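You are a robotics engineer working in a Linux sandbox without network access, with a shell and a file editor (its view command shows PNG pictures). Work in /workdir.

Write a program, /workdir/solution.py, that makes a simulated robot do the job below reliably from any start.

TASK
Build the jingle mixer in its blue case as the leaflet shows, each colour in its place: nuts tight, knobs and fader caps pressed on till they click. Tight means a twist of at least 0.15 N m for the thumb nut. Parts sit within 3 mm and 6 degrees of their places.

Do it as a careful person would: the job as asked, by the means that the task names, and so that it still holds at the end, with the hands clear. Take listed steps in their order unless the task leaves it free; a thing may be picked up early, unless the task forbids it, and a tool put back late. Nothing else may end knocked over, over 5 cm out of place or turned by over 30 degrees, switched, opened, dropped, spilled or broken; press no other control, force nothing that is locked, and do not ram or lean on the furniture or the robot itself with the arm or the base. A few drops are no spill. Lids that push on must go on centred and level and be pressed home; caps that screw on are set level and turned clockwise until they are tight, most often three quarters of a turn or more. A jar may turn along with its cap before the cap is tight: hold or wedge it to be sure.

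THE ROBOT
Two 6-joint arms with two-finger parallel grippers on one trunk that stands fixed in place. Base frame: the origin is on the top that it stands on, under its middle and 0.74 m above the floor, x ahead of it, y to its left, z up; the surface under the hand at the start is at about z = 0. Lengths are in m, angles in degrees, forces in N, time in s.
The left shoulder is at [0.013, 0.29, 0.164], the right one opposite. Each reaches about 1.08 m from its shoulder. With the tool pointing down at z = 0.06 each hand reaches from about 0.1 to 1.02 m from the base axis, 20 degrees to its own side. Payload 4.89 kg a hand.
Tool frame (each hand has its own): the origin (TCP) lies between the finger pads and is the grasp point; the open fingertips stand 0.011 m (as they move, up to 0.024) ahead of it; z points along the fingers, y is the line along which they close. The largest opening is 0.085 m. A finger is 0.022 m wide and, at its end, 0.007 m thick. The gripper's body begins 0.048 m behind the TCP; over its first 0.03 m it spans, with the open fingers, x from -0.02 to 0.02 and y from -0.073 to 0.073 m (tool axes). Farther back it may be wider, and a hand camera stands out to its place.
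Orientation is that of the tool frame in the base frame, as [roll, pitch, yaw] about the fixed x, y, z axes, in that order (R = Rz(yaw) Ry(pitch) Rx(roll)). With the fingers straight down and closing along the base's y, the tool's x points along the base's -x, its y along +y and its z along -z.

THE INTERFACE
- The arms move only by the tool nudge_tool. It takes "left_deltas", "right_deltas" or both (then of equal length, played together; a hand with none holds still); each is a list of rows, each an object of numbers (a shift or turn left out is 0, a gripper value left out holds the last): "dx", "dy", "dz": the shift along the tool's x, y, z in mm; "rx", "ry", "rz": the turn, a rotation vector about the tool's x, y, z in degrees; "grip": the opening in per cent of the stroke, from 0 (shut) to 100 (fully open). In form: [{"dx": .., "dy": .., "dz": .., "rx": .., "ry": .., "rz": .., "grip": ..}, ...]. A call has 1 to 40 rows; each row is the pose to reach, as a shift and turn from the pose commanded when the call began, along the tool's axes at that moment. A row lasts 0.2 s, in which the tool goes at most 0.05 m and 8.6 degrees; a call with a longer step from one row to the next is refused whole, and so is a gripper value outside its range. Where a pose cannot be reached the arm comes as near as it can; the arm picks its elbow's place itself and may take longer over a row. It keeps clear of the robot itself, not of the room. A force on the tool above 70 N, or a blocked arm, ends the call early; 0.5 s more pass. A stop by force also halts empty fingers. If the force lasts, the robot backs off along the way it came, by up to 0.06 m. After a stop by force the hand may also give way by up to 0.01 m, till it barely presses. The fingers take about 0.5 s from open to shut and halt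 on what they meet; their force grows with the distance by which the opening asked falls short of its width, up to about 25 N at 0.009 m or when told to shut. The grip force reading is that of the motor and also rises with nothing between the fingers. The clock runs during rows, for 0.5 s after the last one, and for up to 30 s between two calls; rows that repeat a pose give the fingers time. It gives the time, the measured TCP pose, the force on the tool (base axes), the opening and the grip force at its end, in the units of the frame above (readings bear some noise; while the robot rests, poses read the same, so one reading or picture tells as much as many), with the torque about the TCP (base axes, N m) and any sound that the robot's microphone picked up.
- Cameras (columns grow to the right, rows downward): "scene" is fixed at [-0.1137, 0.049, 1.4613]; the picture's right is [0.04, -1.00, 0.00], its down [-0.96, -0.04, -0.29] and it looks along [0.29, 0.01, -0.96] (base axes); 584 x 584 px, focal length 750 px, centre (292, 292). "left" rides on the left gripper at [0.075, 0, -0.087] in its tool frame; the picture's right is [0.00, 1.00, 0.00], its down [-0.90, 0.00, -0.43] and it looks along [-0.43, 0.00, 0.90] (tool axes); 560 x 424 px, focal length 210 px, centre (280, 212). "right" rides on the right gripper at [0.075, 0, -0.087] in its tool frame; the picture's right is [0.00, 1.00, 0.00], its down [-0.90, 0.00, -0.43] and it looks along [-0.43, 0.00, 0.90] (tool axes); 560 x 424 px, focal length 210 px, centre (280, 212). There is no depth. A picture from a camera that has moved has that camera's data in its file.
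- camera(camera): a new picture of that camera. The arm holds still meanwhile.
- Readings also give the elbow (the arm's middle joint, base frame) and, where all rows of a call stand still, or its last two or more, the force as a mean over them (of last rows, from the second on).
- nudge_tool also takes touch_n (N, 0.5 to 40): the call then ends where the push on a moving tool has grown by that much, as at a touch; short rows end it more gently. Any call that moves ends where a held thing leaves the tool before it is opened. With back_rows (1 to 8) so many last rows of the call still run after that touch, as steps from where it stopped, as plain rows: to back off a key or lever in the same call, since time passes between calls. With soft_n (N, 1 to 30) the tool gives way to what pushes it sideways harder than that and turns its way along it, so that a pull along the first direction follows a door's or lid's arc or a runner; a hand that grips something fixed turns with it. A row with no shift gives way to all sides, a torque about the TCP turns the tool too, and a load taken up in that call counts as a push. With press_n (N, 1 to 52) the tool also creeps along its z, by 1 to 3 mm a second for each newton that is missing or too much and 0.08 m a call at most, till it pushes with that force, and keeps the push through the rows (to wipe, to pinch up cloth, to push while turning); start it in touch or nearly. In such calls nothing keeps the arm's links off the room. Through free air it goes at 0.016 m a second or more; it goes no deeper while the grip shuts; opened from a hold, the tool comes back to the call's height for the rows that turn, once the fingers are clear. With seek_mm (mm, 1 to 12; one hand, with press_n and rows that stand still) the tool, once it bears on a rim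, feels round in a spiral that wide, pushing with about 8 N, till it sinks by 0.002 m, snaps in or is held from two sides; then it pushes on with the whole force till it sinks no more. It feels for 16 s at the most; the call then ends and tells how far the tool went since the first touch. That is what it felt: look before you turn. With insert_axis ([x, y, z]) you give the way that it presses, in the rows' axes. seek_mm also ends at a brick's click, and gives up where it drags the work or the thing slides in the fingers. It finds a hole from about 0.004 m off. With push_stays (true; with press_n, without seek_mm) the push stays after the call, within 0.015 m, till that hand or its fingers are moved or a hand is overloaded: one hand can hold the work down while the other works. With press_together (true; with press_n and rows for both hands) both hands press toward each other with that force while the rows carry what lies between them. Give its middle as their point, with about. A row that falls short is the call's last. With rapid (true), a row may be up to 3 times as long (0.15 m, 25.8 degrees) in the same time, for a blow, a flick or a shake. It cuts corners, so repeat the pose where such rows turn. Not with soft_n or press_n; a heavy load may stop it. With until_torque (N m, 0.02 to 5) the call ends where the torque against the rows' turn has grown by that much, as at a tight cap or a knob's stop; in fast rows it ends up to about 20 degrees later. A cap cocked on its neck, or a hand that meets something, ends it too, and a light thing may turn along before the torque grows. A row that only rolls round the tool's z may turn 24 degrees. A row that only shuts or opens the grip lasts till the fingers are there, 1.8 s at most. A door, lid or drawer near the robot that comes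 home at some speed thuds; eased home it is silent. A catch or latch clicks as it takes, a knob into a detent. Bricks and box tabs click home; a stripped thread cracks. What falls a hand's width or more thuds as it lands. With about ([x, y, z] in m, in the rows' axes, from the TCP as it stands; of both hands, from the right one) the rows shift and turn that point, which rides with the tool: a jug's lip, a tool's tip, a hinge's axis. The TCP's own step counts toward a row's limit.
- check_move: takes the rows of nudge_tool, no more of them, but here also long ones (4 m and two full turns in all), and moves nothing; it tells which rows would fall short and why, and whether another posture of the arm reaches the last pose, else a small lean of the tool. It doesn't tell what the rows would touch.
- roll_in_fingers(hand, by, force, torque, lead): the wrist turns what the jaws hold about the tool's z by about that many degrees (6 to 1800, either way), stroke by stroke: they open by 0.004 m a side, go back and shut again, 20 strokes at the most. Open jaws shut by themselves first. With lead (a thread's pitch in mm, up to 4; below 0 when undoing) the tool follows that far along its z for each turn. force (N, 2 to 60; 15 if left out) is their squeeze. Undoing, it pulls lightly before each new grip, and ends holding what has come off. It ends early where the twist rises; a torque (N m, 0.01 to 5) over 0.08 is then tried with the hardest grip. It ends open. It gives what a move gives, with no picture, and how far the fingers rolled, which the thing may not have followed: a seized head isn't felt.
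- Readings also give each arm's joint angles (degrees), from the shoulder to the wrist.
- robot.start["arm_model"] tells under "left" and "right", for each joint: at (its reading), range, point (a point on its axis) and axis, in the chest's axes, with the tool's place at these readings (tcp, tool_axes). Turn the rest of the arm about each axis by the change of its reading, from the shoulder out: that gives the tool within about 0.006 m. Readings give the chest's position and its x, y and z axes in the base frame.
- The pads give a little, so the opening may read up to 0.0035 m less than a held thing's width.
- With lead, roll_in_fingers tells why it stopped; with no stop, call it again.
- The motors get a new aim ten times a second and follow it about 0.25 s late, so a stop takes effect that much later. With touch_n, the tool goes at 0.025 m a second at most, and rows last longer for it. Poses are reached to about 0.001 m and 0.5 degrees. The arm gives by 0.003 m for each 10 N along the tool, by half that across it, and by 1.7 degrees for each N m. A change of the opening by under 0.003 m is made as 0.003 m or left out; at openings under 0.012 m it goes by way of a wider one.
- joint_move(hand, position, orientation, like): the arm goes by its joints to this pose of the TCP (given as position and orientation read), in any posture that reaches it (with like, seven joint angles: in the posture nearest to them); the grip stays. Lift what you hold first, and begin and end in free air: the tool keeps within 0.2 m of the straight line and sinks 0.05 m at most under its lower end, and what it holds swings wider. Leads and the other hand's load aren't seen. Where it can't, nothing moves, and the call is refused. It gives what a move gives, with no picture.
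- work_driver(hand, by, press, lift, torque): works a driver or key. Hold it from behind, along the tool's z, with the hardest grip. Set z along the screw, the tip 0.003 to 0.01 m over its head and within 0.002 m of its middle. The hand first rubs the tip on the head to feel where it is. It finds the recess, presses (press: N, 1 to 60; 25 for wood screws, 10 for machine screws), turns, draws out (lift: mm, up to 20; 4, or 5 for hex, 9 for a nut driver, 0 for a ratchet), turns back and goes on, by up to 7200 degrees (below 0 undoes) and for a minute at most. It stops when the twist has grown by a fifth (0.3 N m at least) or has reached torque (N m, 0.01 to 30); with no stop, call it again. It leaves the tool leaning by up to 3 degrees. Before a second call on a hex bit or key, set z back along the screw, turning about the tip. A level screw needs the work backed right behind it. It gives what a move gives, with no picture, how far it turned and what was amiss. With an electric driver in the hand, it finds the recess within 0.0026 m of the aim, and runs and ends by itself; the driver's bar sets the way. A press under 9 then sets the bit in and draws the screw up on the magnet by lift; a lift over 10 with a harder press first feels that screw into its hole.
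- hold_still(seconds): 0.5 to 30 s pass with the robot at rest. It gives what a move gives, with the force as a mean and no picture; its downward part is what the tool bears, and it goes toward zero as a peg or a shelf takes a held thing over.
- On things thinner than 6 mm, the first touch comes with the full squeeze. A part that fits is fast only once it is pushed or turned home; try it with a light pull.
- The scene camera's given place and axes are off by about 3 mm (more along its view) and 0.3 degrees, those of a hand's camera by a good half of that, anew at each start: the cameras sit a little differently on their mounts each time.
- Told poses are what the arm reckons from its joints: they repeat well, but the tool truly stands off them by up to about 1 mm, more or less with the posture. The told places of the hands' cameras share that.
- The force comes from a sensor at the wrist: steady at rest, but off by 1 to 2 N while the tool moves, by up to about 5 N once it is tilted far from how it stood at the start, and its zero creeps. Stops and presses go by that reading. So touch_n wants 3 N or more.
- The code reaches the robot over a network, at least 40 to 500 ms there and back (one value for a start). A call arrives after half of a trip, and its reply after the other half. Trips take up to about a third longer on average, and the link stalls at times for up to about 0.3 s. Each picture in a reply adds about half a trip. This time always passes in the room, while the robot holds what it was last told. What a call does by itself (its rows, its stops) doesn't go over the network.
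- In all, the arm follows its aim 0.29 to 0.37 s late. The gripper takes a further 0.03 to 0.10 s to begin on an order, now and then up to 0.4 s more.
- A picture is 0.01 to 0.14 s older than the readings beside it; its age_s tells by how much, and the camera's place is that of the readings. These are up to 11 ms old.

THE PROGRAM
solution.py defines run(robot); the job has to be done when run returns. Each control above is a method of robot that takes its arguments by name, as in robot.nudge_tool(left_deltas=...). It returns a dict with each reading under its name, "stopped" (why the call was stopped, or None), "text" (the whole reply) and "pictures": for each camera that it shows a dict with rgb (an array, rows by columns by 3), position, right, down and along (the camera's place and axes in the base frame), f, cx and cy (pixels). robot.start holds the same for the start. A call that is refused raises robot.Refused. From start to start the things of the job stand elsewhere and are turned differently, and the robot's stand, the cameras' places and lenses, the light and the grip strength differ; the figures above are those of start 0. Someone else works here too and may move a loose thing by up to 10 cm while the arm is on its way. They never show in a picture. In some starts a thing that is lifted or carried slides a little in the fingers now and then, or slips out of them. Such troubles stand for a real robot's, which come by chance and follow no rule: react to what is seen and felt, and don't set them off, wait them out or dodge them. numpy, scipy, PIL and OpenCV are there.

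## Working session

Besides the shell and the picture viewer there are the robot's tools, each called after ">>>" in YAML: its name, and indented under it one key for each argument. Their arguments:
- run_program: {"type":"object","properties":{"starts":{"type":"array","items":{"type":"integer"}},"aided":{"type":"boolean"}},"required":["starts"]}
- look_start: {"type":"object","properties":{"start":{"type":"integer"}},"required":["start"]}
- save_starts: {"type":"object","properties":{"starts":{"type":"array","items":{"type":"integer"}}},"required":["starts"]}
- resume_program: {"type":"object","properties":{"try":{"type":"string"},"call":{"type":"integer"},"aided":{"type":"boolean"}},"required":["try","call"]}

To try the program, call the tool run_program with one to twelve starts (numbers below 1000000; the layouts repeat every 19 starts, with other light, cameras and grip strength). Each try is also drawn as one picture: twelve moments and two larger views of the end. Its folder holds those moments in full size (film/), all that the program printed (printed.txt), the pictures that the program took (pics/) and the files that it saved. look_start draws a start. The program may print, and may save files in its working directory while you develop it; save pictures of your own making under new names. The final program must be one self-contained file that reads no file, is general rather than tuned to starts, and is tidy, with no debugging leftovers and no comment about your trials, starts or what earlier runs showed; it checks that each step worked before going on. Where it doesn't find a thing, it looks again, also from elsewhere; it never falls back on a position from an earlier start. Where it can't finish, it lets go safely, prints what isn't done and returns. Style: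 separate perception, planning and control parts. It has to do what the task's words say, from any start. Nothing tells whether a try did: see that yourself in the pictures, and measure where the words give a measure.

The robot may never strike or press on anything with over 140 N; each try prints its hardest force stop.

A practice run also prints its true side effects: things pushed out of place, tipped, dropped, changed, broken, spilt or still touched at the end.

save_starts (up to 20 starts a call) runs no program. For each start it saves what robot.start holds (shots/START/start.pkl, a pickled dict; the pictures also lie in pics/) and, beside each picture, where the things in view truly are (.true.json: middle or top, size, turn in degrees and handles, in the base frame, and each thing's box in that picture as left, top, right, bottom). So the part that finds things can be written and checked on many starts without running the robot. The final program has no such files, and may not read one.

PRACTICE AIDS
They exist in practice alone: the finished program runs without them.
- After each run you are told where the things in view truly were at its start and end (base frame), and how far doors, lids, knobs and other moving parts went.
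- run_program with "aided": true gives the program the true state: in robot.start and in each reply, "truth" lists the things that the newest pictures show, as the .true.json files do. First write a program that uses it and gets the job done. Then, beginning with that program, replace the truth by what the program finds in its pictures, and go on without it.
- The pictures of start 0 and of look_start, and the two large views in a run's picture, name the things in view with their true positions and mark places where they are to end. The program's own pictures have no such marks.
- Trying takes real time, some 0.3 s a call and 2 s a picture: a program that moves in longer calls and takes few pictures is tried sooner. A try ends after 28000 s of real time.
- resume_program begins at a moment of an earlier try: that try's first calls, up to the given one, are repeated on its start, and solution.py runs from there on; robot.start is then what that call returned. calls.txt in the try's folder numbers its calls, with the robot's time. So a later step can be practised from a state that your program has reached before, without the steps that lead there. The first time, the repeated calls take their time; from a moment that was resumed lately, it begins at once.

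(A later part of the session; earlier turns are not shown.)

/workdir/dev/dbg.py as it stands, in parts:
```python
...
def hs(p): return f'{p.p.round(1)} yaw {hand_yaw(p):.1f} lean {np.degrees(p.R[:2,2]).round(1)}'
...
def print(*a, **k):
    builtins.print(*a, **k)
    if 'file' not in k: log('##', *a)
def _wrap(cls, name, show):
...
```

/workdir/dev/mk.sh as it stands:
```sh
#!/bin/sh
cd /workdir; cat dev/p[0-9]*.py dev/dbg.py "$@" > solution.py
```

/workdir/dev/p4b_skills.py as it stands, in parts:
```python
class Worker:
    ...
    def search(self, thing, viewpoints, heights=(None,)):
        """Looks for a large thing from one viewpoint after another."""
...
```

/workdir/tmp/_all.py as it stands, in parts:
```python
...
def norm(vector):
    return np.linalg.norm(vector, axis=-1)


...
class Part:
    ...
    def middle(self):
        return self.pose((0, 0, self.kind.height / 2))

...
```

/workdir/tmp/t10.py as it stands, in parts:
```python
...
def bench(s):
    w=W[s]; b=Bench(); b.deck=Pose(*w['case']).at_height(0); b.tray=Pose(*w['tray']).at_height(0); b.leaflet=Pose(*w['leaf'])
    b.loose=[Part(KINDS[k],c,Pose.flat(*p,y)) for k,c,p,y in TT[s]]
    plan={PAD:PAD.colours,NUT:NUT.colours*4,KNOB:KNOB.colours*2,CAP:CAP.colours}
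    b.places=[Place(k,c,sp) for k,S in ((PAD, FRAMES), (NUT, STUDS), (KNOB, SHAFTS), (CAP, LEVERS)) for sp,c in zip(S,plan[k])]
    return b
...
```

```bash
cd /workdir && cat dev/p3a_reach.py dev/p3b_plans.py
```

```text
# ======================================================================================
# Planning
# ======================================================================================

TIP = 23.7
WRIST_BACK = 242.0
ROLL_LIMIT = 155.0
OPEN = 85.0
CARRY_Z = 115.0
FINGERS_DOWN = np.diag([-1.0, 1.0, -1.0])


def hand_pose(position, yaw=0.0, pitch=0.0):
    """Fingers down. At yaw 0 the camera is on the robot's side; pitch tips the fingers ahead."""
    return Pose(position, turn_z(yaw) @ rotation((0, -pitch, 0)) @ FINGERS_DOWN)


def hand_yaw(pose):
    R = pose.R @ FINGERS_DOWN
    return math.degrees(math.atan2(R[1, 0] - R[0, 1], R[0, 0] + R[1, 1]))


def backed(hand, distance):
    """The hand drawn back along its fingers."""
    return hand @ Pose((0, 0, -distance))


class Reach:
    """A rough model of one arm: which way it heads for a pose, and how its wrist must turn."""

    def __init__(self, model):
        points = 1000 * np.array(model["point"])
        self.base = points[0, :2]
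        self.offset = (points[5] - points[0]) @ model["axis"][1]

    def radius(self, pose):
        return norm(pose((0, 0, -WRIST_BACK))[:2] - self.base)

    def heading(self, pose):
        x, y = pose((0, 0, -WRIST_BACK))[:2] - self.base
        return math.degrees(math.atan2(y, x) - math.asin(np.clip(self.offset / math.hypot(x, y), -1, 1)))

    def roll(self, pose):
        return wrap(hand_yaw(pose) - self.heading(pose))

    def slack(self, pose):
        """How far the wrist is inside the ring that it can reach."""
        least = np.interp(pose.p[2], (30, 120), (250, 215))
        return min(self.radius(pose) - least, 890 - self.radius(pose))

    def likely(self, pose):
        return self.slack(pose) > 0 and abs(self.roll(pose)) < ROLL_LIMIT + 8

    def between(self, start, end, fractions, about):
        """Poses on the way. The point `about` goes straight, and the wrist turns the way that its range allows."""
        yaws = [self.heading(pose) + self.roll(pose) for pose in (start, end)]
        leans = [rotation_vector(turn_z(-yaw) @ pose.R @ FINGERS_DOWN) for yaw, pose in zip(yaws, (start, end))]
        ends = np.c_[[start(about), end(about)], leans, yaws]
        return [Pose(mix[:3], turn_z(mix[6]) @ rotation(mix[3:6]) @ FINGERS_DOWN) @ Pose(np.negative(about))
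                for mix in ends[0] + np.outer(fractions, ends[1] - ends[0])]

    def path(self, poses, step, turn, about=(0, 0, 0)):
        """The way through the poses, cut into steps no longer than the given ones."""
        path = []
        for start, end in itertools.pairwise(poses):
            rough = self.between(start, end, np.linspace(0, 1, 9), about)
            need = 8 * max(max(a.distance(b) / step, a.angle(b) / turn) for a, b in itertools.pairwise(rough))
            count = max(1, math.ceil(need))
            path += self.between(start, end, np.arange(1, count + 1) / count, about)
        return path


def wall_blocks(frame, size, height, thickness):
    length, width = size
    return [Block(frame @ Pose.flat(0, (across - thickness) / 2 * side, 0), (along, thickness, height))
            for frame, along, across in ((frame, length, width), (frame @ Pose.flat(0, 0, 0, 90), width, length))
            for side in (-1, 1)]


def mixer_blocks(bench):
    def standing(spots, size, is_round=False):
        return [Block(bench.deck @ Pose.flat(*spot, 0), size, is_round) for spot in spots]

    blocks = wall_blocks(bench.deck, CASE_SIZE, RIM_Z, 4) + [part.block for part in bench.fitted()]
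    blocks += standing(STUDS, (6, 6, STUD_Z), True) + standing(SHAFTS, (6, 6, SHAFT_Z), True)
    blocks += standing(LEVERS, (5, 9, LEVER_Z))
    if bench.top is PANEL:
        handles = standing([(-HANDLE_U, 0), (HANDLE_U, 0)], (*HANDLE_SIZE[:2], PANEL_Z + HANDLE_SIZE[2]))
        return blocks + handles + standing([(0, 0)], (*PANEL_SIZE, PANEL_Z))
    blocks += standing([(u, SLOT_V) for u in COLUMNS], (12, 52, BOARD_Z + 9)) + standing(SHAFTS, (16, 16, BOARD_Z + 10))
    return blocks + standing([METER], (46, 20, BOARD_Z + 18)) + standing([(0, 0)], (*BOARD_SIZE, BOARD_Z))


class Obstacles:
    """All that the hands must keep clear of, but for one part. The wall may begin right behind the leaflet's stand."""

    def __init__(self, bench, bases, but=None):
        blocks = [Block(Pose((0, 0, -100)), (4000, 4000, 100))]
        if bench.leaflet:
            blocks += [Block(Pose((bench.leaflet.p[0] + STAND_DEPTH + 500, 0, -1000)), (1000, 4000, 3000)),
                       Block(bench.leaflet @ Pose((0, LEAFLET_SIZE[1] / 2, -100)), (*np.add(LEAFLET_SIZE, 14), 105))]
        blocks += [Block(Pose((0, 0, 0)), size, True) for size in ((96, 96, 45), (72, 72, 900))]
        blocks += [Block(Pose((*base, 0)), (170, 170, 240), True) for base in bases]
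        if bench.deck:
            blocks += mixer_blocks(bench) + [part.block for part in bench.loose if part is not but]
        if bench.tray:
            blocks += [Block(bench.tray, (*TRAY_SIZE, TRAY_FLOOR_Z))]
            blocks += wall_blocks(bench.tray, TRAY_SIZE, TRAY_RIM_Z, 4)
        self.middles = np.array([block.pose((0, 0, block.size[2] / 2)) for block in blocks])[:, None]
        self.axes = np.array([block.pose.R for block in blocks])
        self.halves = np.array([block.size for block in blocks])[:, None] / 2
        self.radii = self.halves[..., 0] * [[block.is_round] for block in blocks]

    def clearance(self, points):
        return self.clearances(points).min()

    def clearances(self, points):
        """How far the points are from each of the blocks."""
        excess = abs((points - self.middles) @ self.axes) - self.halves
        flat = excess[..., :2] + self.radii[..., None]
        side = norm(np.maximum(flat, 0)) + np.minimum(flat.max(-1), 0) - self.radii
        return np.maximum(side, excess[..., 2]).min(1)

    def above(self, hand, z=CARRY_Z):
        """The hand lifted to this height: back along its fingers if there is room, else straight up."""
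        rise = max(z - hand.p[2], 0)
        drawn_back = backed(hand, rise / abs(hand.R[2, 2]))
        return drawn_back if self.clearance(drawn_back(hand_points(45))) > 5 else hand.raised(rise)


def hand_points(opening, narrowest=None):
    """Points on the hand, in its own axes, with the fingers anywhere between the two openings."""
    inner = (opening if narrowest is None else narrowest) / 2
    fingers = [(x, side * y, TIP - height)
               for height, thickness in ((0, 7), (5, 9), (10, 12), (15, 14), (30, 20), (45, 32), (70, 45))
               for y in np.linspace(inner, opening / 2 + thickness, 5 if height == 0 else 2)
               for x in (-11, -4, 4, 11) for side in (-1, 1)]
    camera = list(itertools.product((55, 100), (-25, 25), (-70, -120)))
    return np.vstack([fingers, camera, ring(48, -90), ring(48, -150), ring(60, -200), ring(60, -290)])


PINCH, SLANT_PINCH_Z = 7.0, 15.0
TIP_HEIGHT = {PAD: 10.0, NUT: 4.0, KNOB: 6.5, CAP: 4.5}


@dataclass
class Grasp:
    """Where the hand takes a part, how the part then sits in it, and whether it can be fitted like that.

    If it can't, it is set down again, with the hand leaning by `rest_pitch`."""
    hand: Pose
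    hold: Pose
    width: float
    leeway: float
    opening: float
    direct: bool
    rest_pitch: float
    merit: float


# From plain to awkward: the leans, sideways offsets, extra heights, skews and spare openings to try.
GRASP_STYLES = (((0,), (0,), (0,), (0,), (14, 7)),
                ((0,), (0, -3.5, 3.5, -7, 7), (0, 3), (0,), (14, 7)),
                ((-15, 15), (0, -5, 5), (1, 4), (0,), (14, 7)),
                ((-30, 30, -42, 42), (0,), (3, 6), (0, -25, 25), (14, 7)),
                ((0, -8, 8), (0, -5, 5), (5.5, 7, 9), (0,), (10,)),
                ((-22, 22, -32, 32, -42, -52), (0, -6, 6, -11, 11), (3, 6, 9, 12), (0, -12, 12, -25, 25), (7,)))


def bite(side, pinch, pitch):
    """The area in which a finger bears on a side of this size, when it pinches at this point of it."""
    finger = (oblong(22, 30) + (0, 15 - PINCH)) @ turn_z(pitch)[:2, :2].T + pinch
    return cv2.intersectConvexConvex(np.float32(finger), np.float32(oblong(*side) + (0, side[1] / 2)))[0]


def sides(block):
    """The turns from which a block can be gripped, with its length along the fingers and its width between them."""
    for turn in range(0, 360, 15 if block.is_round else 90):
        yield turn, *(block.size[:2] if turn % 180 == 0 else block.size[1::-1])


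def pinching(block, turn, pinch, pitch):
    yaw = block.pose.yaw + turn
    return backed(hand_pose(block.pose.p + turn_z(yaw) @ (pinch[0], 0, pinch[1]), yaw, pitch), TIP - PINCH)


def grasps_in_style(part, pitch, offset, rise, skew, play):
    """The grasps of one style all round a part. Fingers that come askew may turn it square as they shut."""
    kind, block = part.kind, part.block
    pinch = (offset, TIP_HEIGHT[kind] + rise + PINCH)
    for turn, length, width in sides(block):
        area = bite((8 if block.is_round else length, block.size[2]), pinch, pitch)
        if area < 18 + 1.5 * abs(skew) or (skew and block.is_round):
            continue
        hand = pinching(block, turn + skew, pinch, pitch)
        hold = pinching(block, 0 if block.is_round else turn, pinch, pitch).inverse() @ part.pose
        direct = (not part.toppled and pitch == 0 and rise <= 3 and width == kind.size[0]
                  and abs(offset) <= (0 if kind is NUT else 4))
        spare = abs(skew) * (1 / 3 + abs(offset) / 30)
        merit = play / 7 + 2 * direct + min(area, 80) / 30 - abs(pitch) / 12 - spare / 8
        yield Grasp(hand, hold, width, 3 + abs(skew) / 4 + 4 * part.toppled, width + play + spare, direct, pitch, merit)


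def righting_grasps(part):
    """Grasps from aslant after which the hand leans the other way, and so tips the part towards upright."""
    block = part.block
    for (turn, length, width), pitch in itertools.product(sides(block), (-57, -50, 33, 40)):
        lean = -np.sign(pitch)
        pinch = (lean * max(SLANT_PINCH_Z - length / 2, 0), max(SLANT_PINCH_Z, block.size[2] / 2))
        hand = pinching(block, turn, pinch, pitch)
        hold = hand.inverse() @ part.pose @ Pose.flat(0, 0, 0, -turn * block.is_round)
        if replace(part, pose=hand_pose(hand.p, 0, pitch + 90 * lean) @ hold).toppled < part.toppled:
            yield Grasp(hand, hold, width, 7, width + 14, False, pitch + 90 * lean, width / 5)


@dataclass(eq=False)
class Plate:
    """The board or the panel: its height in the case, and where and how wide the fingers take it."""
    thing: Large
    z: float
    grips: list
    width: float
    fingertips_down: bool

    def lies_flat(self, pose):
        return pose([(*stud, 0) for stud in STUDS])[:, 2].max() < self.z + 1.8


BOARD_PLATE = Plate(BOARD, BOARD_Z, [backed(hand_pose((*SHAFTS[5], 11.5 - pitch / 7), yaw, pitch), TIP)
                                     for yaw in (90, 45, 135, -90) for pitch in (0, -12, -24)], 6, False)
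PANEL_PLATE = Plate(PANEL, PANEL_Z, [hand_pose((u, v, TIP), yaw) for u in (HANDLE_U, -HANDLE_U)
                                     for v, yaw in ((18, 90), (-18, -90))], 10, True)
PLATE_OUTLINE = Edges.rectangle((0, 0), PANEL_SIZE, 0, LUMA, pitch=20).points
PLATE_CARRY_Z = 80.0


def plate_approach(hand):
    """The hand turns high up, and comes straight down to where it looks at the plate once more."""
    return [backed(hand, 70).at_height(250), backed(hand, 70)]


class Planner:
    """Chooses grasps, routes and spots for one arm."""

    def __init__(self, bench, reach, bases):
        self.bench, self.reach, self.bases = bench, reach, bases

    def obstacles(self, but=None):
        return Obstacles(self.bench, self.bases, but)

    def routes(self, start, goal, opening):
        """Ways from above the start to above the goal, the shortest first."""
        obstacles, points = self.obstacles(), hand_points(opening, 0)
        ends = [obstacles.above(start), obstacles.above(goal)]
        axes = [ends[0].R, self.reach.between(*ends, [0.5], (0, 0, 0))[0].R, ends[1].R]
        hubs = [Pose((self.bench.deck.p[0] + x, y, CARRY_Z + 15), R)
                for x in (-60, 30, 100) for y in (-260, -150, -60) for R in axes]
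        hubs.sort(key=lambda hub: sum(max(hub.distance(end), 5 * hub.angle(end)) for end in ends))
        at_start, at_goal = (obstacles.clearances(end(points)) - 3 for end in ends)
        room = np.minimum(at_start, at_goal.clip(0, 22))
        slack = min(15, *(self.reach.slack(end) - 3 for end in ends))
        for route in [ends] + [[ends[0], hub, ends[1]] for hub in hubs]:
            if all(self.reach.slack(pose) > slack and (obstacles.clearances(pose(points)) > room).all()
                   for pose in self.reach.path(route, 30, 15)):
                yield route

    def viewpoints(self, part):
        """Free poses from which the camera looks down on a part."""
        obstacles = self.obstacles()
        poses = [hand_pose(part.middle + (x, 0, 65), yaw) for x in (0, -50, 50) for yaw in (0, 60, -60, 120, 180)]
        return [pose for pose in poses if self.reach.likely(pose) and obstacles.clearance(pose(hand_points(45))) > 5]

    def grasps(self, part):
        """Grasps of a loose part, the best first: from straight above if it can be, else leaning."""
        obstacles = self.obstacles(but=part)
        yield from self.best(righting_grasps(part), obstacles)
        for styles in GRASP_STYLES:
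            yield from self.best((grasp for style in itertools.product(*styles)
                                  for grasp in grasps_in_style(part, *style)), obstacles)

    def best(self, grasps, obstacles):
        """Of the grasps that have room, the best few that differ from each other."""
        rated, chosen = [], []
        for grasp in grasps:
            hand = grasp.hand
            room = self.reach.likely(hand) and obstacles.clearance(hand(hand_points(grasp.opening, grasp.width)))
            if room > 1.2:
                side_room = obstacles.clearance(hand(hand_points(grasp.opening + 8) * (1.3, 1, 1)))
                rated.append((min(room, 3) + min(side_room, 3) / 2 + grasp.merit
                              + min(self.reach.slack(hand), 30) / 12 - abs(hand_yaw(hand) - 20) / 90, grasp))
        for _, grasp in sorted(rated, key=lambda pair: -pair[0]):
            if len(chosen) < 8 and all(grasp.hand.angle(other.hand) > 10 for other in chosen):
                chosen.append(grasp)
        return chosen

    def turns(self, place, hold):
        """The turns in which a held part can go to its place, the best first."""
        obstacles = self.obstacles()
        points = hand_points(place.kind.size[0] + 6)[:, None] + oblong(5, 5) @ np.eye(2, 3)

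        def merit(turn):
            hand = self.bench.seat(place, turn) @ hold.inverse()
            camera_aside = norm((hand((75, 0, 0)) - self.bench.deck.p)[:2])
            cramped = place.kind is NUT and self.reach.roll(hand) < -20
            return (min(obstacles.clearance(hand(points.reshape(-1, 3))), 2) - camera_aside / 50
                    - abs(hand_yaw(hand) - 20) / 120 - 10 * cramped - 100 * (not self.reach.likely(hand)))

        return sorted(range(0, 360, int(place.kind.symmetry or 15)), key=merit, reverse=True)[:4]

    def rests(self, part, hand, pitch):
        """Hand poses that set a held part on a free spot, the best first. A toppled one needs room to be righted."""
        obstacles = self.obstacles()
        rated = []
        for x, y in itertools.product(range(160, 520, 20), range(-400, 0, 20)):
            z = self.bench.support((x, y, 0))
            if z in (0, TRAY_FLOOR_Z) and self.reach.slack(hand_pose((x, y, 30))) > 40:
                room = sum(obstacles.clearance(ring(radius, z + 5, 24) + (x, y, 0)) > 3 for radius in range(0, 56, 7))
                behind = max(x + 60 - self.bench.leaflet.p[0], 0)
                rated += [(room - norm(hand.p[:2] - (x, y)) / 300 - behind / 15, (x, y, z))] * bool(room > 4)
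        for (_, point), turn in itertools.product(sorted(rated, reverse=True)[:30], (0, -45, 45, -90, 90, 180)):
            rest = hand_pose(point, hand_yaw(hand) + turn, pitch)
            rest = rest.shifted(point - part.placed(rest).block.pose.p)
            lying = part.placed(rest)
            if (self.reach.likely(rest) and obstacles.clearance(rest.raised(4)(hand_points(40))) > 2
                    and (not lying.toppled or self.best(righting_grasps(lying), obstacles))):
                yield rest

    def lowest_spin(self, hand, opening):
        """The lowest height at which the hand can turn all the way round, here."""
        obstacles = self.obstacles()
        points = np.vstack([hand_pose(hand.p * (1, 1, 0), yaw)(hand_points(opening)) for yaw in range(0, 360, 15)])
        heights = np.arange(PANEL_Z + TIP + TIP_HEIGHT[NUT], hand.p[2], 0.5)
        return next((z for z in heights if obstacles.clearance(points + z * UP) > 1.5), hand.p[2])

    def plate_lift(self, pose):
        """The poses by which a plate is lifted: first out from under the arm's shoulder, then up."""
        outward = pose(PLATE_OUTLINE)[:, :2] - self.reach.base
        nearest = outward[norm(outward).argmin()]
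        clear = pose.shifted((*unit(nearest) * max(100 - norm(nearest), 0), 9))
        return [pose.raised(4), clear, clear.at_height(PLATE_CARRY_Z)]

    def plate_grips(self, plate, pose, hand):
        """The grips by which the hand can take the plate to the case, the best first."""
        obstacles, start, rated = self.obstacles(), self.plate_lift(pose)[-1].levelled(), []
        for grip in plate.grips:
            plan = self.reach.likely(pose @ grip) and self.plate_route(start, self.bench.deck, grip.inverse())
            if plan:
                way = self.reach.path([hand, *plate_approach(pose @ grip)], 30, 15)
                room = min(obstacles.clearance(stop(hand_points(30))) for stop in way)
                comfort = 3 * min(room, 10) + min(self.reach.slack(pose @ grip), 25) / 2 + grip.tilt / 2
                rated.append((plan[1] - comfort, grip))
        return [grip for _, grip in sorted(rated, key=lambda pair: pair[0])]

    def plate_route(self, start, goal, hold):
        """The poses by which a held plate comes from its start to beside its goal, and their cost; or None."""
        obstacles, points = self.obstacles(), np.vstack([hand_points(30, 0), hold(PLATE_OUTLINE)])
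        spots = [(self.bench.deck.p[0] + x, y, start.p[2]) for y in (450, 550, 650) for x in (140, 200)]
        for skew, spot in itertools.product((0, 35), [None, *spots]):
            beside = Pose.flat(max(goal.p[0], 320), goal.p[1] + 290, start.p[2], goal.yaw + skew)
            stops = [Pose(spot, start.R), Pose(spot, beside.R)] if spot else []
            route = [pose @ hold.inverse() for pose in (start, *stops, beside, goal.at_height(start.p[2]))]
            path = route[:1] + self.reach.path(route, 30, 10, hold.p)
            rolls = [self.reach.roll(pose) for pose in path]
            room = np.minimum(obstacles.clearances(route[0](points)) - 2, 12)
            if abs(np.diff(rolls)).max() < 90 and all(
                    self.reach.likely(pose) and (obstacles.clearances(pose(points)) > room).all() for pose in path):
                return [start, *stops, beside], len(path)
        return None
```

```bash
cd /workdir && cp -r dev dev_bak_042 && cat > solution.py <<'E'
def run(robot):
    print(robot.start["text"])
E
python - <<'E'
import glob,re
import numpy as np
W=[];L=[]
for f in sorted(glob.glob('/workdir/runs/04[01]*/log.txt')+glob.glob('/workdir/runs/03[4-9]*/log.txt')):
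    ls=[l for l in open(f) if re.match(r'\d+ t',l)]
    w=[];lw=[]
    for a,b in zip(ls,ls[1:]):
        m=re.search(r' w ([\d.]+) ([\d.]+)',a)
        if "'until_torque': 0.18" in b: w.append((float(m[1]),float(m[2])))
        if "'until_torque': 0.11" in b: lw.append(float(m[1]))
    W+=w;L+=lw
W=np.array(W);L=np.array(L)
print(len(W),np.percentile(W[:,0],[0,1,5,25,50,75,95,100]),np.percentile(W[:,1],[0,50,100]))
print(len(L),np.percentile(L,[0,0.2,1,5,25,50,75,95,100]))
E
```

```text
136 [23.9  23.9  23.9  24.1  24.4  24.55 24.8  24.9 ] [20.4 25.3 39.6]
1175 [23.9 23.9 23.9 24.  24.5 24.8 24.8 24.9 25. ]
```

>>> resume_program:
  try: "042_start152"
  call: 546
  aided: true

```text
start 152: the program ran to its end; ended at 962 s after 0 calls; force stops 0; side effects: mixer nut1 is still touched; picture: runs/043_start152/film.png
truly, at the start (base frame, m): circuit board middle [0.265, 0.425, 0.032], turned -90.0 degrees; front panel middle [0.522, 0.444, 0.029], turned 133.0 degrees; green jingle pad middle [0.371, -0.208, 0.015], turned -90.0 degrees; orange jingle pad middle [0.371, -0.08, 0.015], turned -90.0 degrees; purple jingle pad middle [0.371, -0.272, 0.015], turned -90.0 degrees; white jingle pad middle [0.371, -0.144, 0.015], turned -90.0 degrees; thumb nut middle [0.311, -0.08, 0.011], turned -90.0 degrees; thumb nut middle [0.311, -0.144, 0.011], turned -90.0 degrees; thumb nut middle [0.434, -0.179, 0.007], turned -92.0 degrees; thumb nut middle [0.311, -0.272, 0.011], turned -90.0 degrees; red knob middle [0.265, -0.101, 0.014], turned -126.0 degrees; red knob middle [0.454, -0.237, 0.01], turned -6.0 degrees; blue knob middle [0.275, -0.192, 0.014], turned 16.0 degrees; blue knob middle [0.111, -0.119, 0.01], turned 52.0 degrees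; yellow knob middle [0.268, -0.235, 0.014], turned -116.0 degrees; yellow knob middle [0.254, -0.276, 0.014], turned -90.0 degrees
truly, at the end (base frame, m): circuit board middle [0.269, 0.109, 0.036], turned -90.0 degrees; front panel middle [0.269, 0.109, 0.047], turned -90.0 degrees; green jingle pad middle [0.266, 0.069, 0.034], turned -180.0 degrees; orange jingle pad middle [0.266, 0.028, 0.034], turned -180.0 degrees; purple jingle pad middle [0.223, 0.07, 0.034], turned 90.0 degrees; white jingle pad middle [0.224, 0.027, 0.034], turned -179.0 degrees; thumb nut middle [0.201, 0.227, 0.044], turned -68.0 degrees; thumb nut middle [0.202, -0.007, 0.044], turned 101.0 degrees; thumb nut middle [0.335, 0.227, 0.044], turned -70.0 degrees; thumb nut middle [0.336, -0.007, 0.044], turned -78.0 degrees; red knob middle [0.265, -0.101, 0.014], turned -126.0 degrees; red knob middle [0.454, -0.237, 0.01], turned -6.0 degrees; blue knob middle [0.275, -0.192, 0.014], turned 16.0 degrees; blue knob middle [0.111, -0.119, 0.01], turned 52.0 degrees; yellow knob middle [0.268, -0.235, 0.014], turned -116.0 degrees; yellow knob middle [0.254, -0.276, 0.014], turned -90.0 degrees
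t: 961.5
left_position: [0.1918, 0.84, 0.3475]
left_orientation: [-179.6, -0.1, -120.0]
left_force: [0.5, 0.6, 0.4]
left_wrist_torque: [-0.06, 0.07, 0.01]
left_gripper_width: 0.0852
left_finger_force: 0.0
left_joint angles: [-90.5, -9.7, 0.0, 98.7, 88.6, 89.7, -30.5]
left_elbow: [0.068, 0.3479, 0.583]
right_position: [0.2032, -0.0084, 0.0748]
right_orientation: [-179.9, -0.1, -166.6]
right_force: [-1.0, -0.5, 1.4]
right_wrist_torque: [0.04, -0.14, 0.0]
right_gripper_width: 0.0176
right_finger_force: 0.1
right_joint angles: [52.9, 4.3, 0.0, 129.4, 133.5, 90.0, 39.6]
right_elbow: [0.074, -0.39, 0.588]
right joints allow a turn about the tool's z of: [130.0, -210.0]
chest position: [-0.0, -0.0002, 0.1639]
chest axes: [[1.0, 0.0, 0.0], [0.0, 1.0, 0.0], [0.0, 0.0, 1.0]]
stopped in row 5 (right hand): the held thing left the tool; the commanded pose is now the measured one
```

```bash
cd /workdir && cat >> dev/dbg.py <<'E'
_wrap(Planner, 'lowest_spin', lambda a, r: (r, hs(a[1]), [(p.colour, p.kind.name, p.middle.round(0), p.toppled, round(p.quality, 2)) for p in a[0].bench.loose if norm((p.middle - a[1].p)[:2]) < 130]))
E
dev/mk.sh; cat dev/sm.sh dev/cx.sh dev/ed.py tmp/chk.py; ls dev
```

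```text
#!/bin/sh
# sm.sh run pattern : summary lines
cd /workdir; d=$(ls -dt runs/${1:-*}*/ | head -1); grep -E "${2:-^  >|^##}" $d/log.txt | sed 's/array//g; s/.head pan, tilt: \[[^]]*\].,\?//; s/ \[\]//; s/ T \[[^]]*\]//; s/nudge//; s/lean \[[^]]*\] //; s/, .insert_axis.: \[[^]]*\]//; s/; the commanded pose is now the measured one//; s/ tilt 0.00//; s/  */ /g' | cut -c1-${3:-170}
#!/bin/sh
# cx.sh run pattern before after [width]
grep -E -B$3 -A$4 "$2" /workdir/runs/$1/log.txt | grep -v " check " | sed 's/array//g; s/.head pan, tilt: \[[^]]*\].,\?//; s/ \[\]//; s/ T \[[^]]*\]//; s/nudge//; s/, .insert_axis.: \[[^]]*\]//; s/; the commanded pose is now the measured one//; s/ tilt 0.00//; s/  */ /g' | cut -c1-${5:-190}
def sub(f,a,b):
    f='/workdir/dev/'+f; s=open(f).read(); assert s.count(a)==1,(f,a,s.count(a)); open(f,'w').write(s.replace(a,b))
def between(f,a,z,b):
    "replace from marker a up to (not including) marker z"
    f='/workdir/dev/'+f; s=open(f).read(); assert s.count(a)==1,(f,a,s.count(a)); i=s.index(a); j=s.index(z,i+1) if z else len(s); open(f,'w').write(s[:i]+b+s[j:])
import sys,glob,re
nums=lambda s:[float(x) for x in re.findall(r'-?\d+\.?\d*',s)]
for d in sorted(glob.glob(f'/workdir/runs/{sys.argv[1]}*')):
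    L=open(d+'/log.txt').read().split('\n')
    heard=[re.search(r"heard[^']*",l).group(0) for l in L if 'heard' in l]
    nuts=[]
    for i,l in enumerate(L):
        if "'until_torque': 0.18" in l and 'stop' in l:
            nuts.append((nums(l[l.find(' T ['):])[2],nums(L[i+1][L[i+1].find(' T ['):])[2]))
    force=max(nums(l[l.find('] w '):])[1] for l in L if ' r nudge' in l)
    other=set(h[6:60] for h in heard if 'snap' not in h and 'click' not in h)
    print(d.split('/')[-1],'clicks',sum('snap' in h or 'click' in h for h in heard),'seeks',sum('seek_mm' in l for l in L),'p25',sum("'press_n': 25" in l for l in L),'p32',sum("'press_n': 32" in l for l in L),'grip',force,'nuts',' '.join(f'{a:.2f}/{b:.2f}' for a,b in nuts),'NO',sum('note_place (False' in l for l in L),other or '')
ba.py
cam.py
cx.sh
dbg.py
dv.py
e_.py
ed.py
lg.sh
lib0.py
lib1.py
mk.sh
p1_common.py
p2a_views.py
p2b_parts.py
p2c_bench.py
p3a_reach.py
p3b_plans.py
p4a_control.py
p4b_skills.py
p5_job.py
sm.sh
vw.py
x_bite.py
x_drop.py
x_flip.py
x_reach.py
```

>>> run_program:
  starts: [152,158,151,160]
  aided: true

```text
start 152: the program ran to its end; ended at 911 s after 524 calls; force stops 0; side effects: none; picture: runs/044_start152/film.png
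truly, at the start (base frame, m): circuit board middle [0.265, 0.425, 0.032], turned -90.0 degrees; front panel middle [0.522, 0.444, 0.029], turned 133.0 degrees; green jingle pad middle [0.371, -0.208, 0.015], turned -90.0 degrees; orange jingle pad middle [0.371, -0.08, 0.015], turned -90.0 degrees; purple jingle pad middle [0.371, -0.272, 0.015], turned -90.0 degrees; white jingle pad middle [0.371, -0.144, 0.015], turned -90.0 degrees; thumb nut middle [0.311, -0.08, 0.011], turned -90.0 degrees; thumb nut middle [0.311, -0.144, 0.011], turned -90.0 degrees; thumb nut middle [0.434, -0.179, 0.007], turned -92.0 degrees; thumb nut middle [0.311, -0.272, 0.011], turned -90.0 degrees; red knob middle [0.265, -0.101, 0.014], turned -126.0 degrees; red knob middle [0.454, -0.237, 0.01], turned -6.0 degrees; blue knob middle [0.275, -0.192, 0.014], turned 16.0 degrees; blue knob middle [0.111, -0.119, 0.01], turned 52.0 degrees; yellow knob middle [0.268, -0.235, 0.014], turned -116.0 degrees; yellow knob middle [0.254, -0.276, 0.014], turned -90.0 degrees
truly, at the end (base frame, m): circuit board middle [0.268, 0.111, 0.036], turned -90.0 degrees; front panel middle [0.269, 0.11, 0.047], turned -89.0 degrees; green jingle pad middle [0.264, 0.071, 0.034], turned -180.0 degrees; orange jingle pad middle [0.265, 0.029, 0.034], turned -180.0 degrees; purple jingle pad middle [0.222, 0.071, 0.034], turned 90.0 degrees; white jingle pad middle [0.222, 0.029, 0.034], turned -180.0 degrees; thumb nut middle [0.337, -0.006, 0.044], turned -105.0 degrees; thumb nut middle [0.201, 0.227, 0.044], turned -24.0 degrees; thumb nut middle [0.203, -0.007, 0.044], turned -69.0 degrees; thumb nut middle [0.335, 0.228, 0.044], turned -69.0 degrees; red knob middle [0.318, 0.191,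 0.048], turned -81.0 degrees; red knob middle [0.278, 0.191, 0.048], turned 70.0 degrees; blue knob middle [0.318, 0.153, 0.048], turned 31.0 degrees; blue knob middle [0.278, 0.153, 0.048], turned 81.0 degrees; yellow knob middle [0.318, 0.115, 0.048], turned -100.0 degrees; yellow knob middle [0.278, 0.115, 0.048], turned -60.0 degrees
Setback: the right arm was stopped: stopped in row 4 (right hand): the held thing left the tool; the commanded pose is now the measured one.
The mixer is built.

start 158: the program ran to its end; ended at 1164 s after 574 calls; force stops 0; side effects: none; picture: runs/044_start158/film.png
truly, at the start (base frame, m): circuit board middle [0.219, 0.383, 0.032], turned -90.0 degrees; front panel middle [0.414, 0.385, 0.029], turned -90.0 degrees; green jingle pad middle [0.35, -0.26, 0.015], turned 148.0 degrees; orange jingle pad middle [0.335, -0.144, 0.015], turned -90.0 degrees; purple jingle pad middle [0.335, -0.336, 0.015], turned -90.0 degrees; white jingle pad middle [0.335, -0.208, 0.015], turned -90.0 degrees; thumb nut middle [0.285, -0.166, 0.011], turned -91.0 degrees; thumb nut middle [0.275, -0.208, 0.011], turned -90.0 degrees; thumb nut middle [0.275, -0.272, 0.011], turned -90.0 degrees; thumb nut middle [0.275, -0.336, 0.011], turned -90.0 degrees; red knob middle [0.218, -0.14, 0.014], turned -90.0 degrees; red knob middle [0.218, -0.29, 0.014], turned -90.0 degrees; blue knob middle [0.387, -0.154, 0.01], turned -137.0 degrees; blue knob middle [-0.025, -0.167, 0.01], turned 130.0 degrees; yellow knob middle [0.411, -0.307, 0.01], turned 100.0 degrees; yellow knob middle [0.218, -0.34, 0.014], turned -90.0 degrees
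truly, at the end (base frame, m): circuit board middle [0.22, 0.058, 0.036], turned -90.0 degrees; front panel middle [0.221, 0.058, 0.047], turned -90.0 degrees; green jingle pad middle [0.216, 0.018, 0.034], turned 0.0 degrees; orange jingle pad middle [0.217, -0.024, 0.034], turned -180.0 degrees; purple jingle pad middle [0.175, 0.018, 0.034], turned -90.0 degrees; white jingle pad middle [0.174, -0.024, 0.034], turned 180.0 degrees; thumb nut middle [0.153, 0.176, 0.044], turned -49.0 degrees; thumb nut middle [0.287, -0.058, 0.044], turned -95.0 degrees; thumb nut middle [0.287, 0.176, 0.044], turned -83.0 degrees; thumb nut middle [0.153, -0.058, 0.044], turned -81.0 degrees; red knob middle [0.27, 0.138, 0.048], turned -30.0 degrees; red knob middle [0.23, 0.138, 0.048], turned -16.0 degrees; blue knob middle [0.23, 0.1, 0.048], turned -93.0 degrees; blue knob middle [0.27, 0.1, 0.048], turned 159.0 degrees; yellow knob middle [0.27, 0.062, 0.048], turned 126.0 degrees; yellow knob middle [0.23, 0.062, 0.048], turned -62.0 degrees
Setback: the fingers met something beside the knob.
The mixer is built.

start 151: the program ran to its end; ended at 1123 s after 562 calls; force stops 0; side effects: none; picture: runs/044_start151/film.png
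truly, at the start (base frame, m): circuit board middle [0.271, 0.382, 0.032], turned -91.0 degrees; front panel middle [0.553, 0.383, 0.027], turned -106.0 degrees; green jingle pad middle [0.373, -0.26, 0.015], turned -167.0 degrees; orange jingle pad middle [0.385, -0.144, 0.015], turned -90.0 degrees; purple jingle pad middle [0.385, -0.336, 0.015], turned -90.0 degrees; white jingle pad middle [0.403, -0.082, 0.011], turned -9.0 degrees; thumb nut middle [0.303, -0.121, 0.011], turned 14.0 degrees; thumb nut middle [0.387, -0.189, 0.011], turned 163.0 degrees; thumb nut middle [0.325, -0.272, 0.011], turned -90.0 degrees; thumb nut middle [0.325, -0.336, 0.011], turned -90.0 degrees; red knob middle [0.458, -0.273, 0.01], turned 137.0 degrees; red knob middle [0.274, -0.304, 0.014], turned 157.0 degrees; blue knob middle [0.268, -0.24, 0.014], turned -90.0 degrees; blue knob middle [0.124, -0.096, 0.01], turned -83.0 degrees; yellow knob middle [0.316, -0.221, 0.014], turned 105.0 degrees; yellow knob middle [0.268, -0.34, 0.014], turned -90.0 degrees
truly, at the end (base frame, m): circuit board middle [0.269, 0.06, 0.036], turned -90.0 degrees; front panel middle [0.27, 0.059, 0.047], turned -90.0 degrees; green jingle pad middle [0.265, 0.02, 0.034], turned 90.0 degrees; orange jingle pad middle [0.266, -0.022, 0.034], turned -180.0 degrees; purple jingle pad middle [0.223, 0.02, 0.034], turned -90.0 degrees; white jingle pad middle [0.224, -0.022, 0.034], turned -180.0 degrees; thumb nut middle [0.337, -0.057, 0.044], turned -5.0 degrees; thumb nut middle [0.336, 0.177, 0.044], turned 156.0 degrees; thumb nut middle [0.202, 0.176, 0.044], turned -36.0 degrees; thumb nut middle [0.203, -0.058, 0.044], turned -97.0 degrees; red knob middle [0.278, 0.14, 0.048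], turned -147.0 degrees; red knob middle [0.318, 0.14, 0.048], turned -158.0 degrees; blue knob middle [0.279, 0.102, 0.048], turned -60.0 degrees; blue knob middle [0.319, 0.102, 0.048], turned -53.0 degrees; yellow knob middle [0.319, 0.064, 0.048], turned 136.0 degrees; yellow knob middle [0.279, 0.064, 0.048], turned -60.0 degrees
The mixer is built.

start 160: the program ran to its end; ended at 1051 s after 529 calls; force stops 0; side effects: none; picture: runs/044_start160/film.png
truly, at the start (base frame, m): circuit board middle [0.315, 0.425, 0.032], turned -90.0 degrees; front panel middle [0.531, 0.419, 0.029], turned 86.0 degrees; green jingle pad middle [0.515, -0.236, 0.011], turned -70.0 degrees; orange jingle pad middle [0.349, -0.257, 0.015], turned -105.0 degrees; purple jingle pad middle [0.456, -0.296, 0.015], turned -89.0 degrees; white jingle pad middle [0.468, -0.185, 0.015], turned 3.0 degrees; thumb nut middle [0.386, -0.091, 0.011], turned -34.0 degrees; thumb nut middle [0.476, -0.126, 0.011], turned 109.0 degrees; thumb nut middle [0.394, -0.233, 0.011], turned -89.0 degrees; thumb nut middle [0.396, -0.297, 0.011], turned -89.0 degrees; red knob middle [0.334, -0.103, 0.014], turned -89.0 degrees; red knob middle [0.443, -0.25, 0.014], turned -4.0 degrees; blue knob middle [0.336, -0.203, 0.014], turned -89.0 degrees; blue knob middle [0.258, -0.162, 0.014], turned -84.0 degrees; yellow knob middle [0.335, -0.153, 0.014], turned -89.0 degrees; yellow knob middle [0.339, -0.302, 0.014], turned -89.0 degrees
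truly, at the end (base frame, m): circuit board middle [0.319, 0.11, 0.036], turned -90.0 degrees; front panel middle [0.318, 0.109, 0.047], turned -90.0 degrees; green jingle pad middle [0.315, 0.069, 0.034], turned -180.0 degrees; orange jingle pad middle [0.316, 0.027, 0.034], turned 90.0 degrees; purple jingle pad middle [0.273, 0.069, 0.034], turned 90.0 degrees; white jingle pad middle [0.274, 0.027, 0.034], turned -90.0 degrees; thumb nut middle [0.252, 0.227, 0.044], turned -43.0 degrees; thumb nut middle [0.252, -0.007, 0.044], turned 112.0 degrees; thumb nut middle [0.386, -0.007, 0.044], turned -93.0 degrees; thumb nut middle [0.386, 0.227, 0.044], turned -67.0 degrees; red knob middle [0.369, 0.19, 0.048], turned -97.0 degrees; red knob middle [0.329, 0.19, 0.048], turned 71.0 degrees; blue knob middle [0.369, 0.152, 0.048], turned -62.0 degrees; blue knob middle [0.329, 0.152, 0.048], turned -28.0 degrees; yellow knob middle [0.369, 0.114, 0.048], turned -62.0 degrees; yellow knob middle [0.329, 0.114, 0.048], turned -44.0 degrees
The mixer is built.
```

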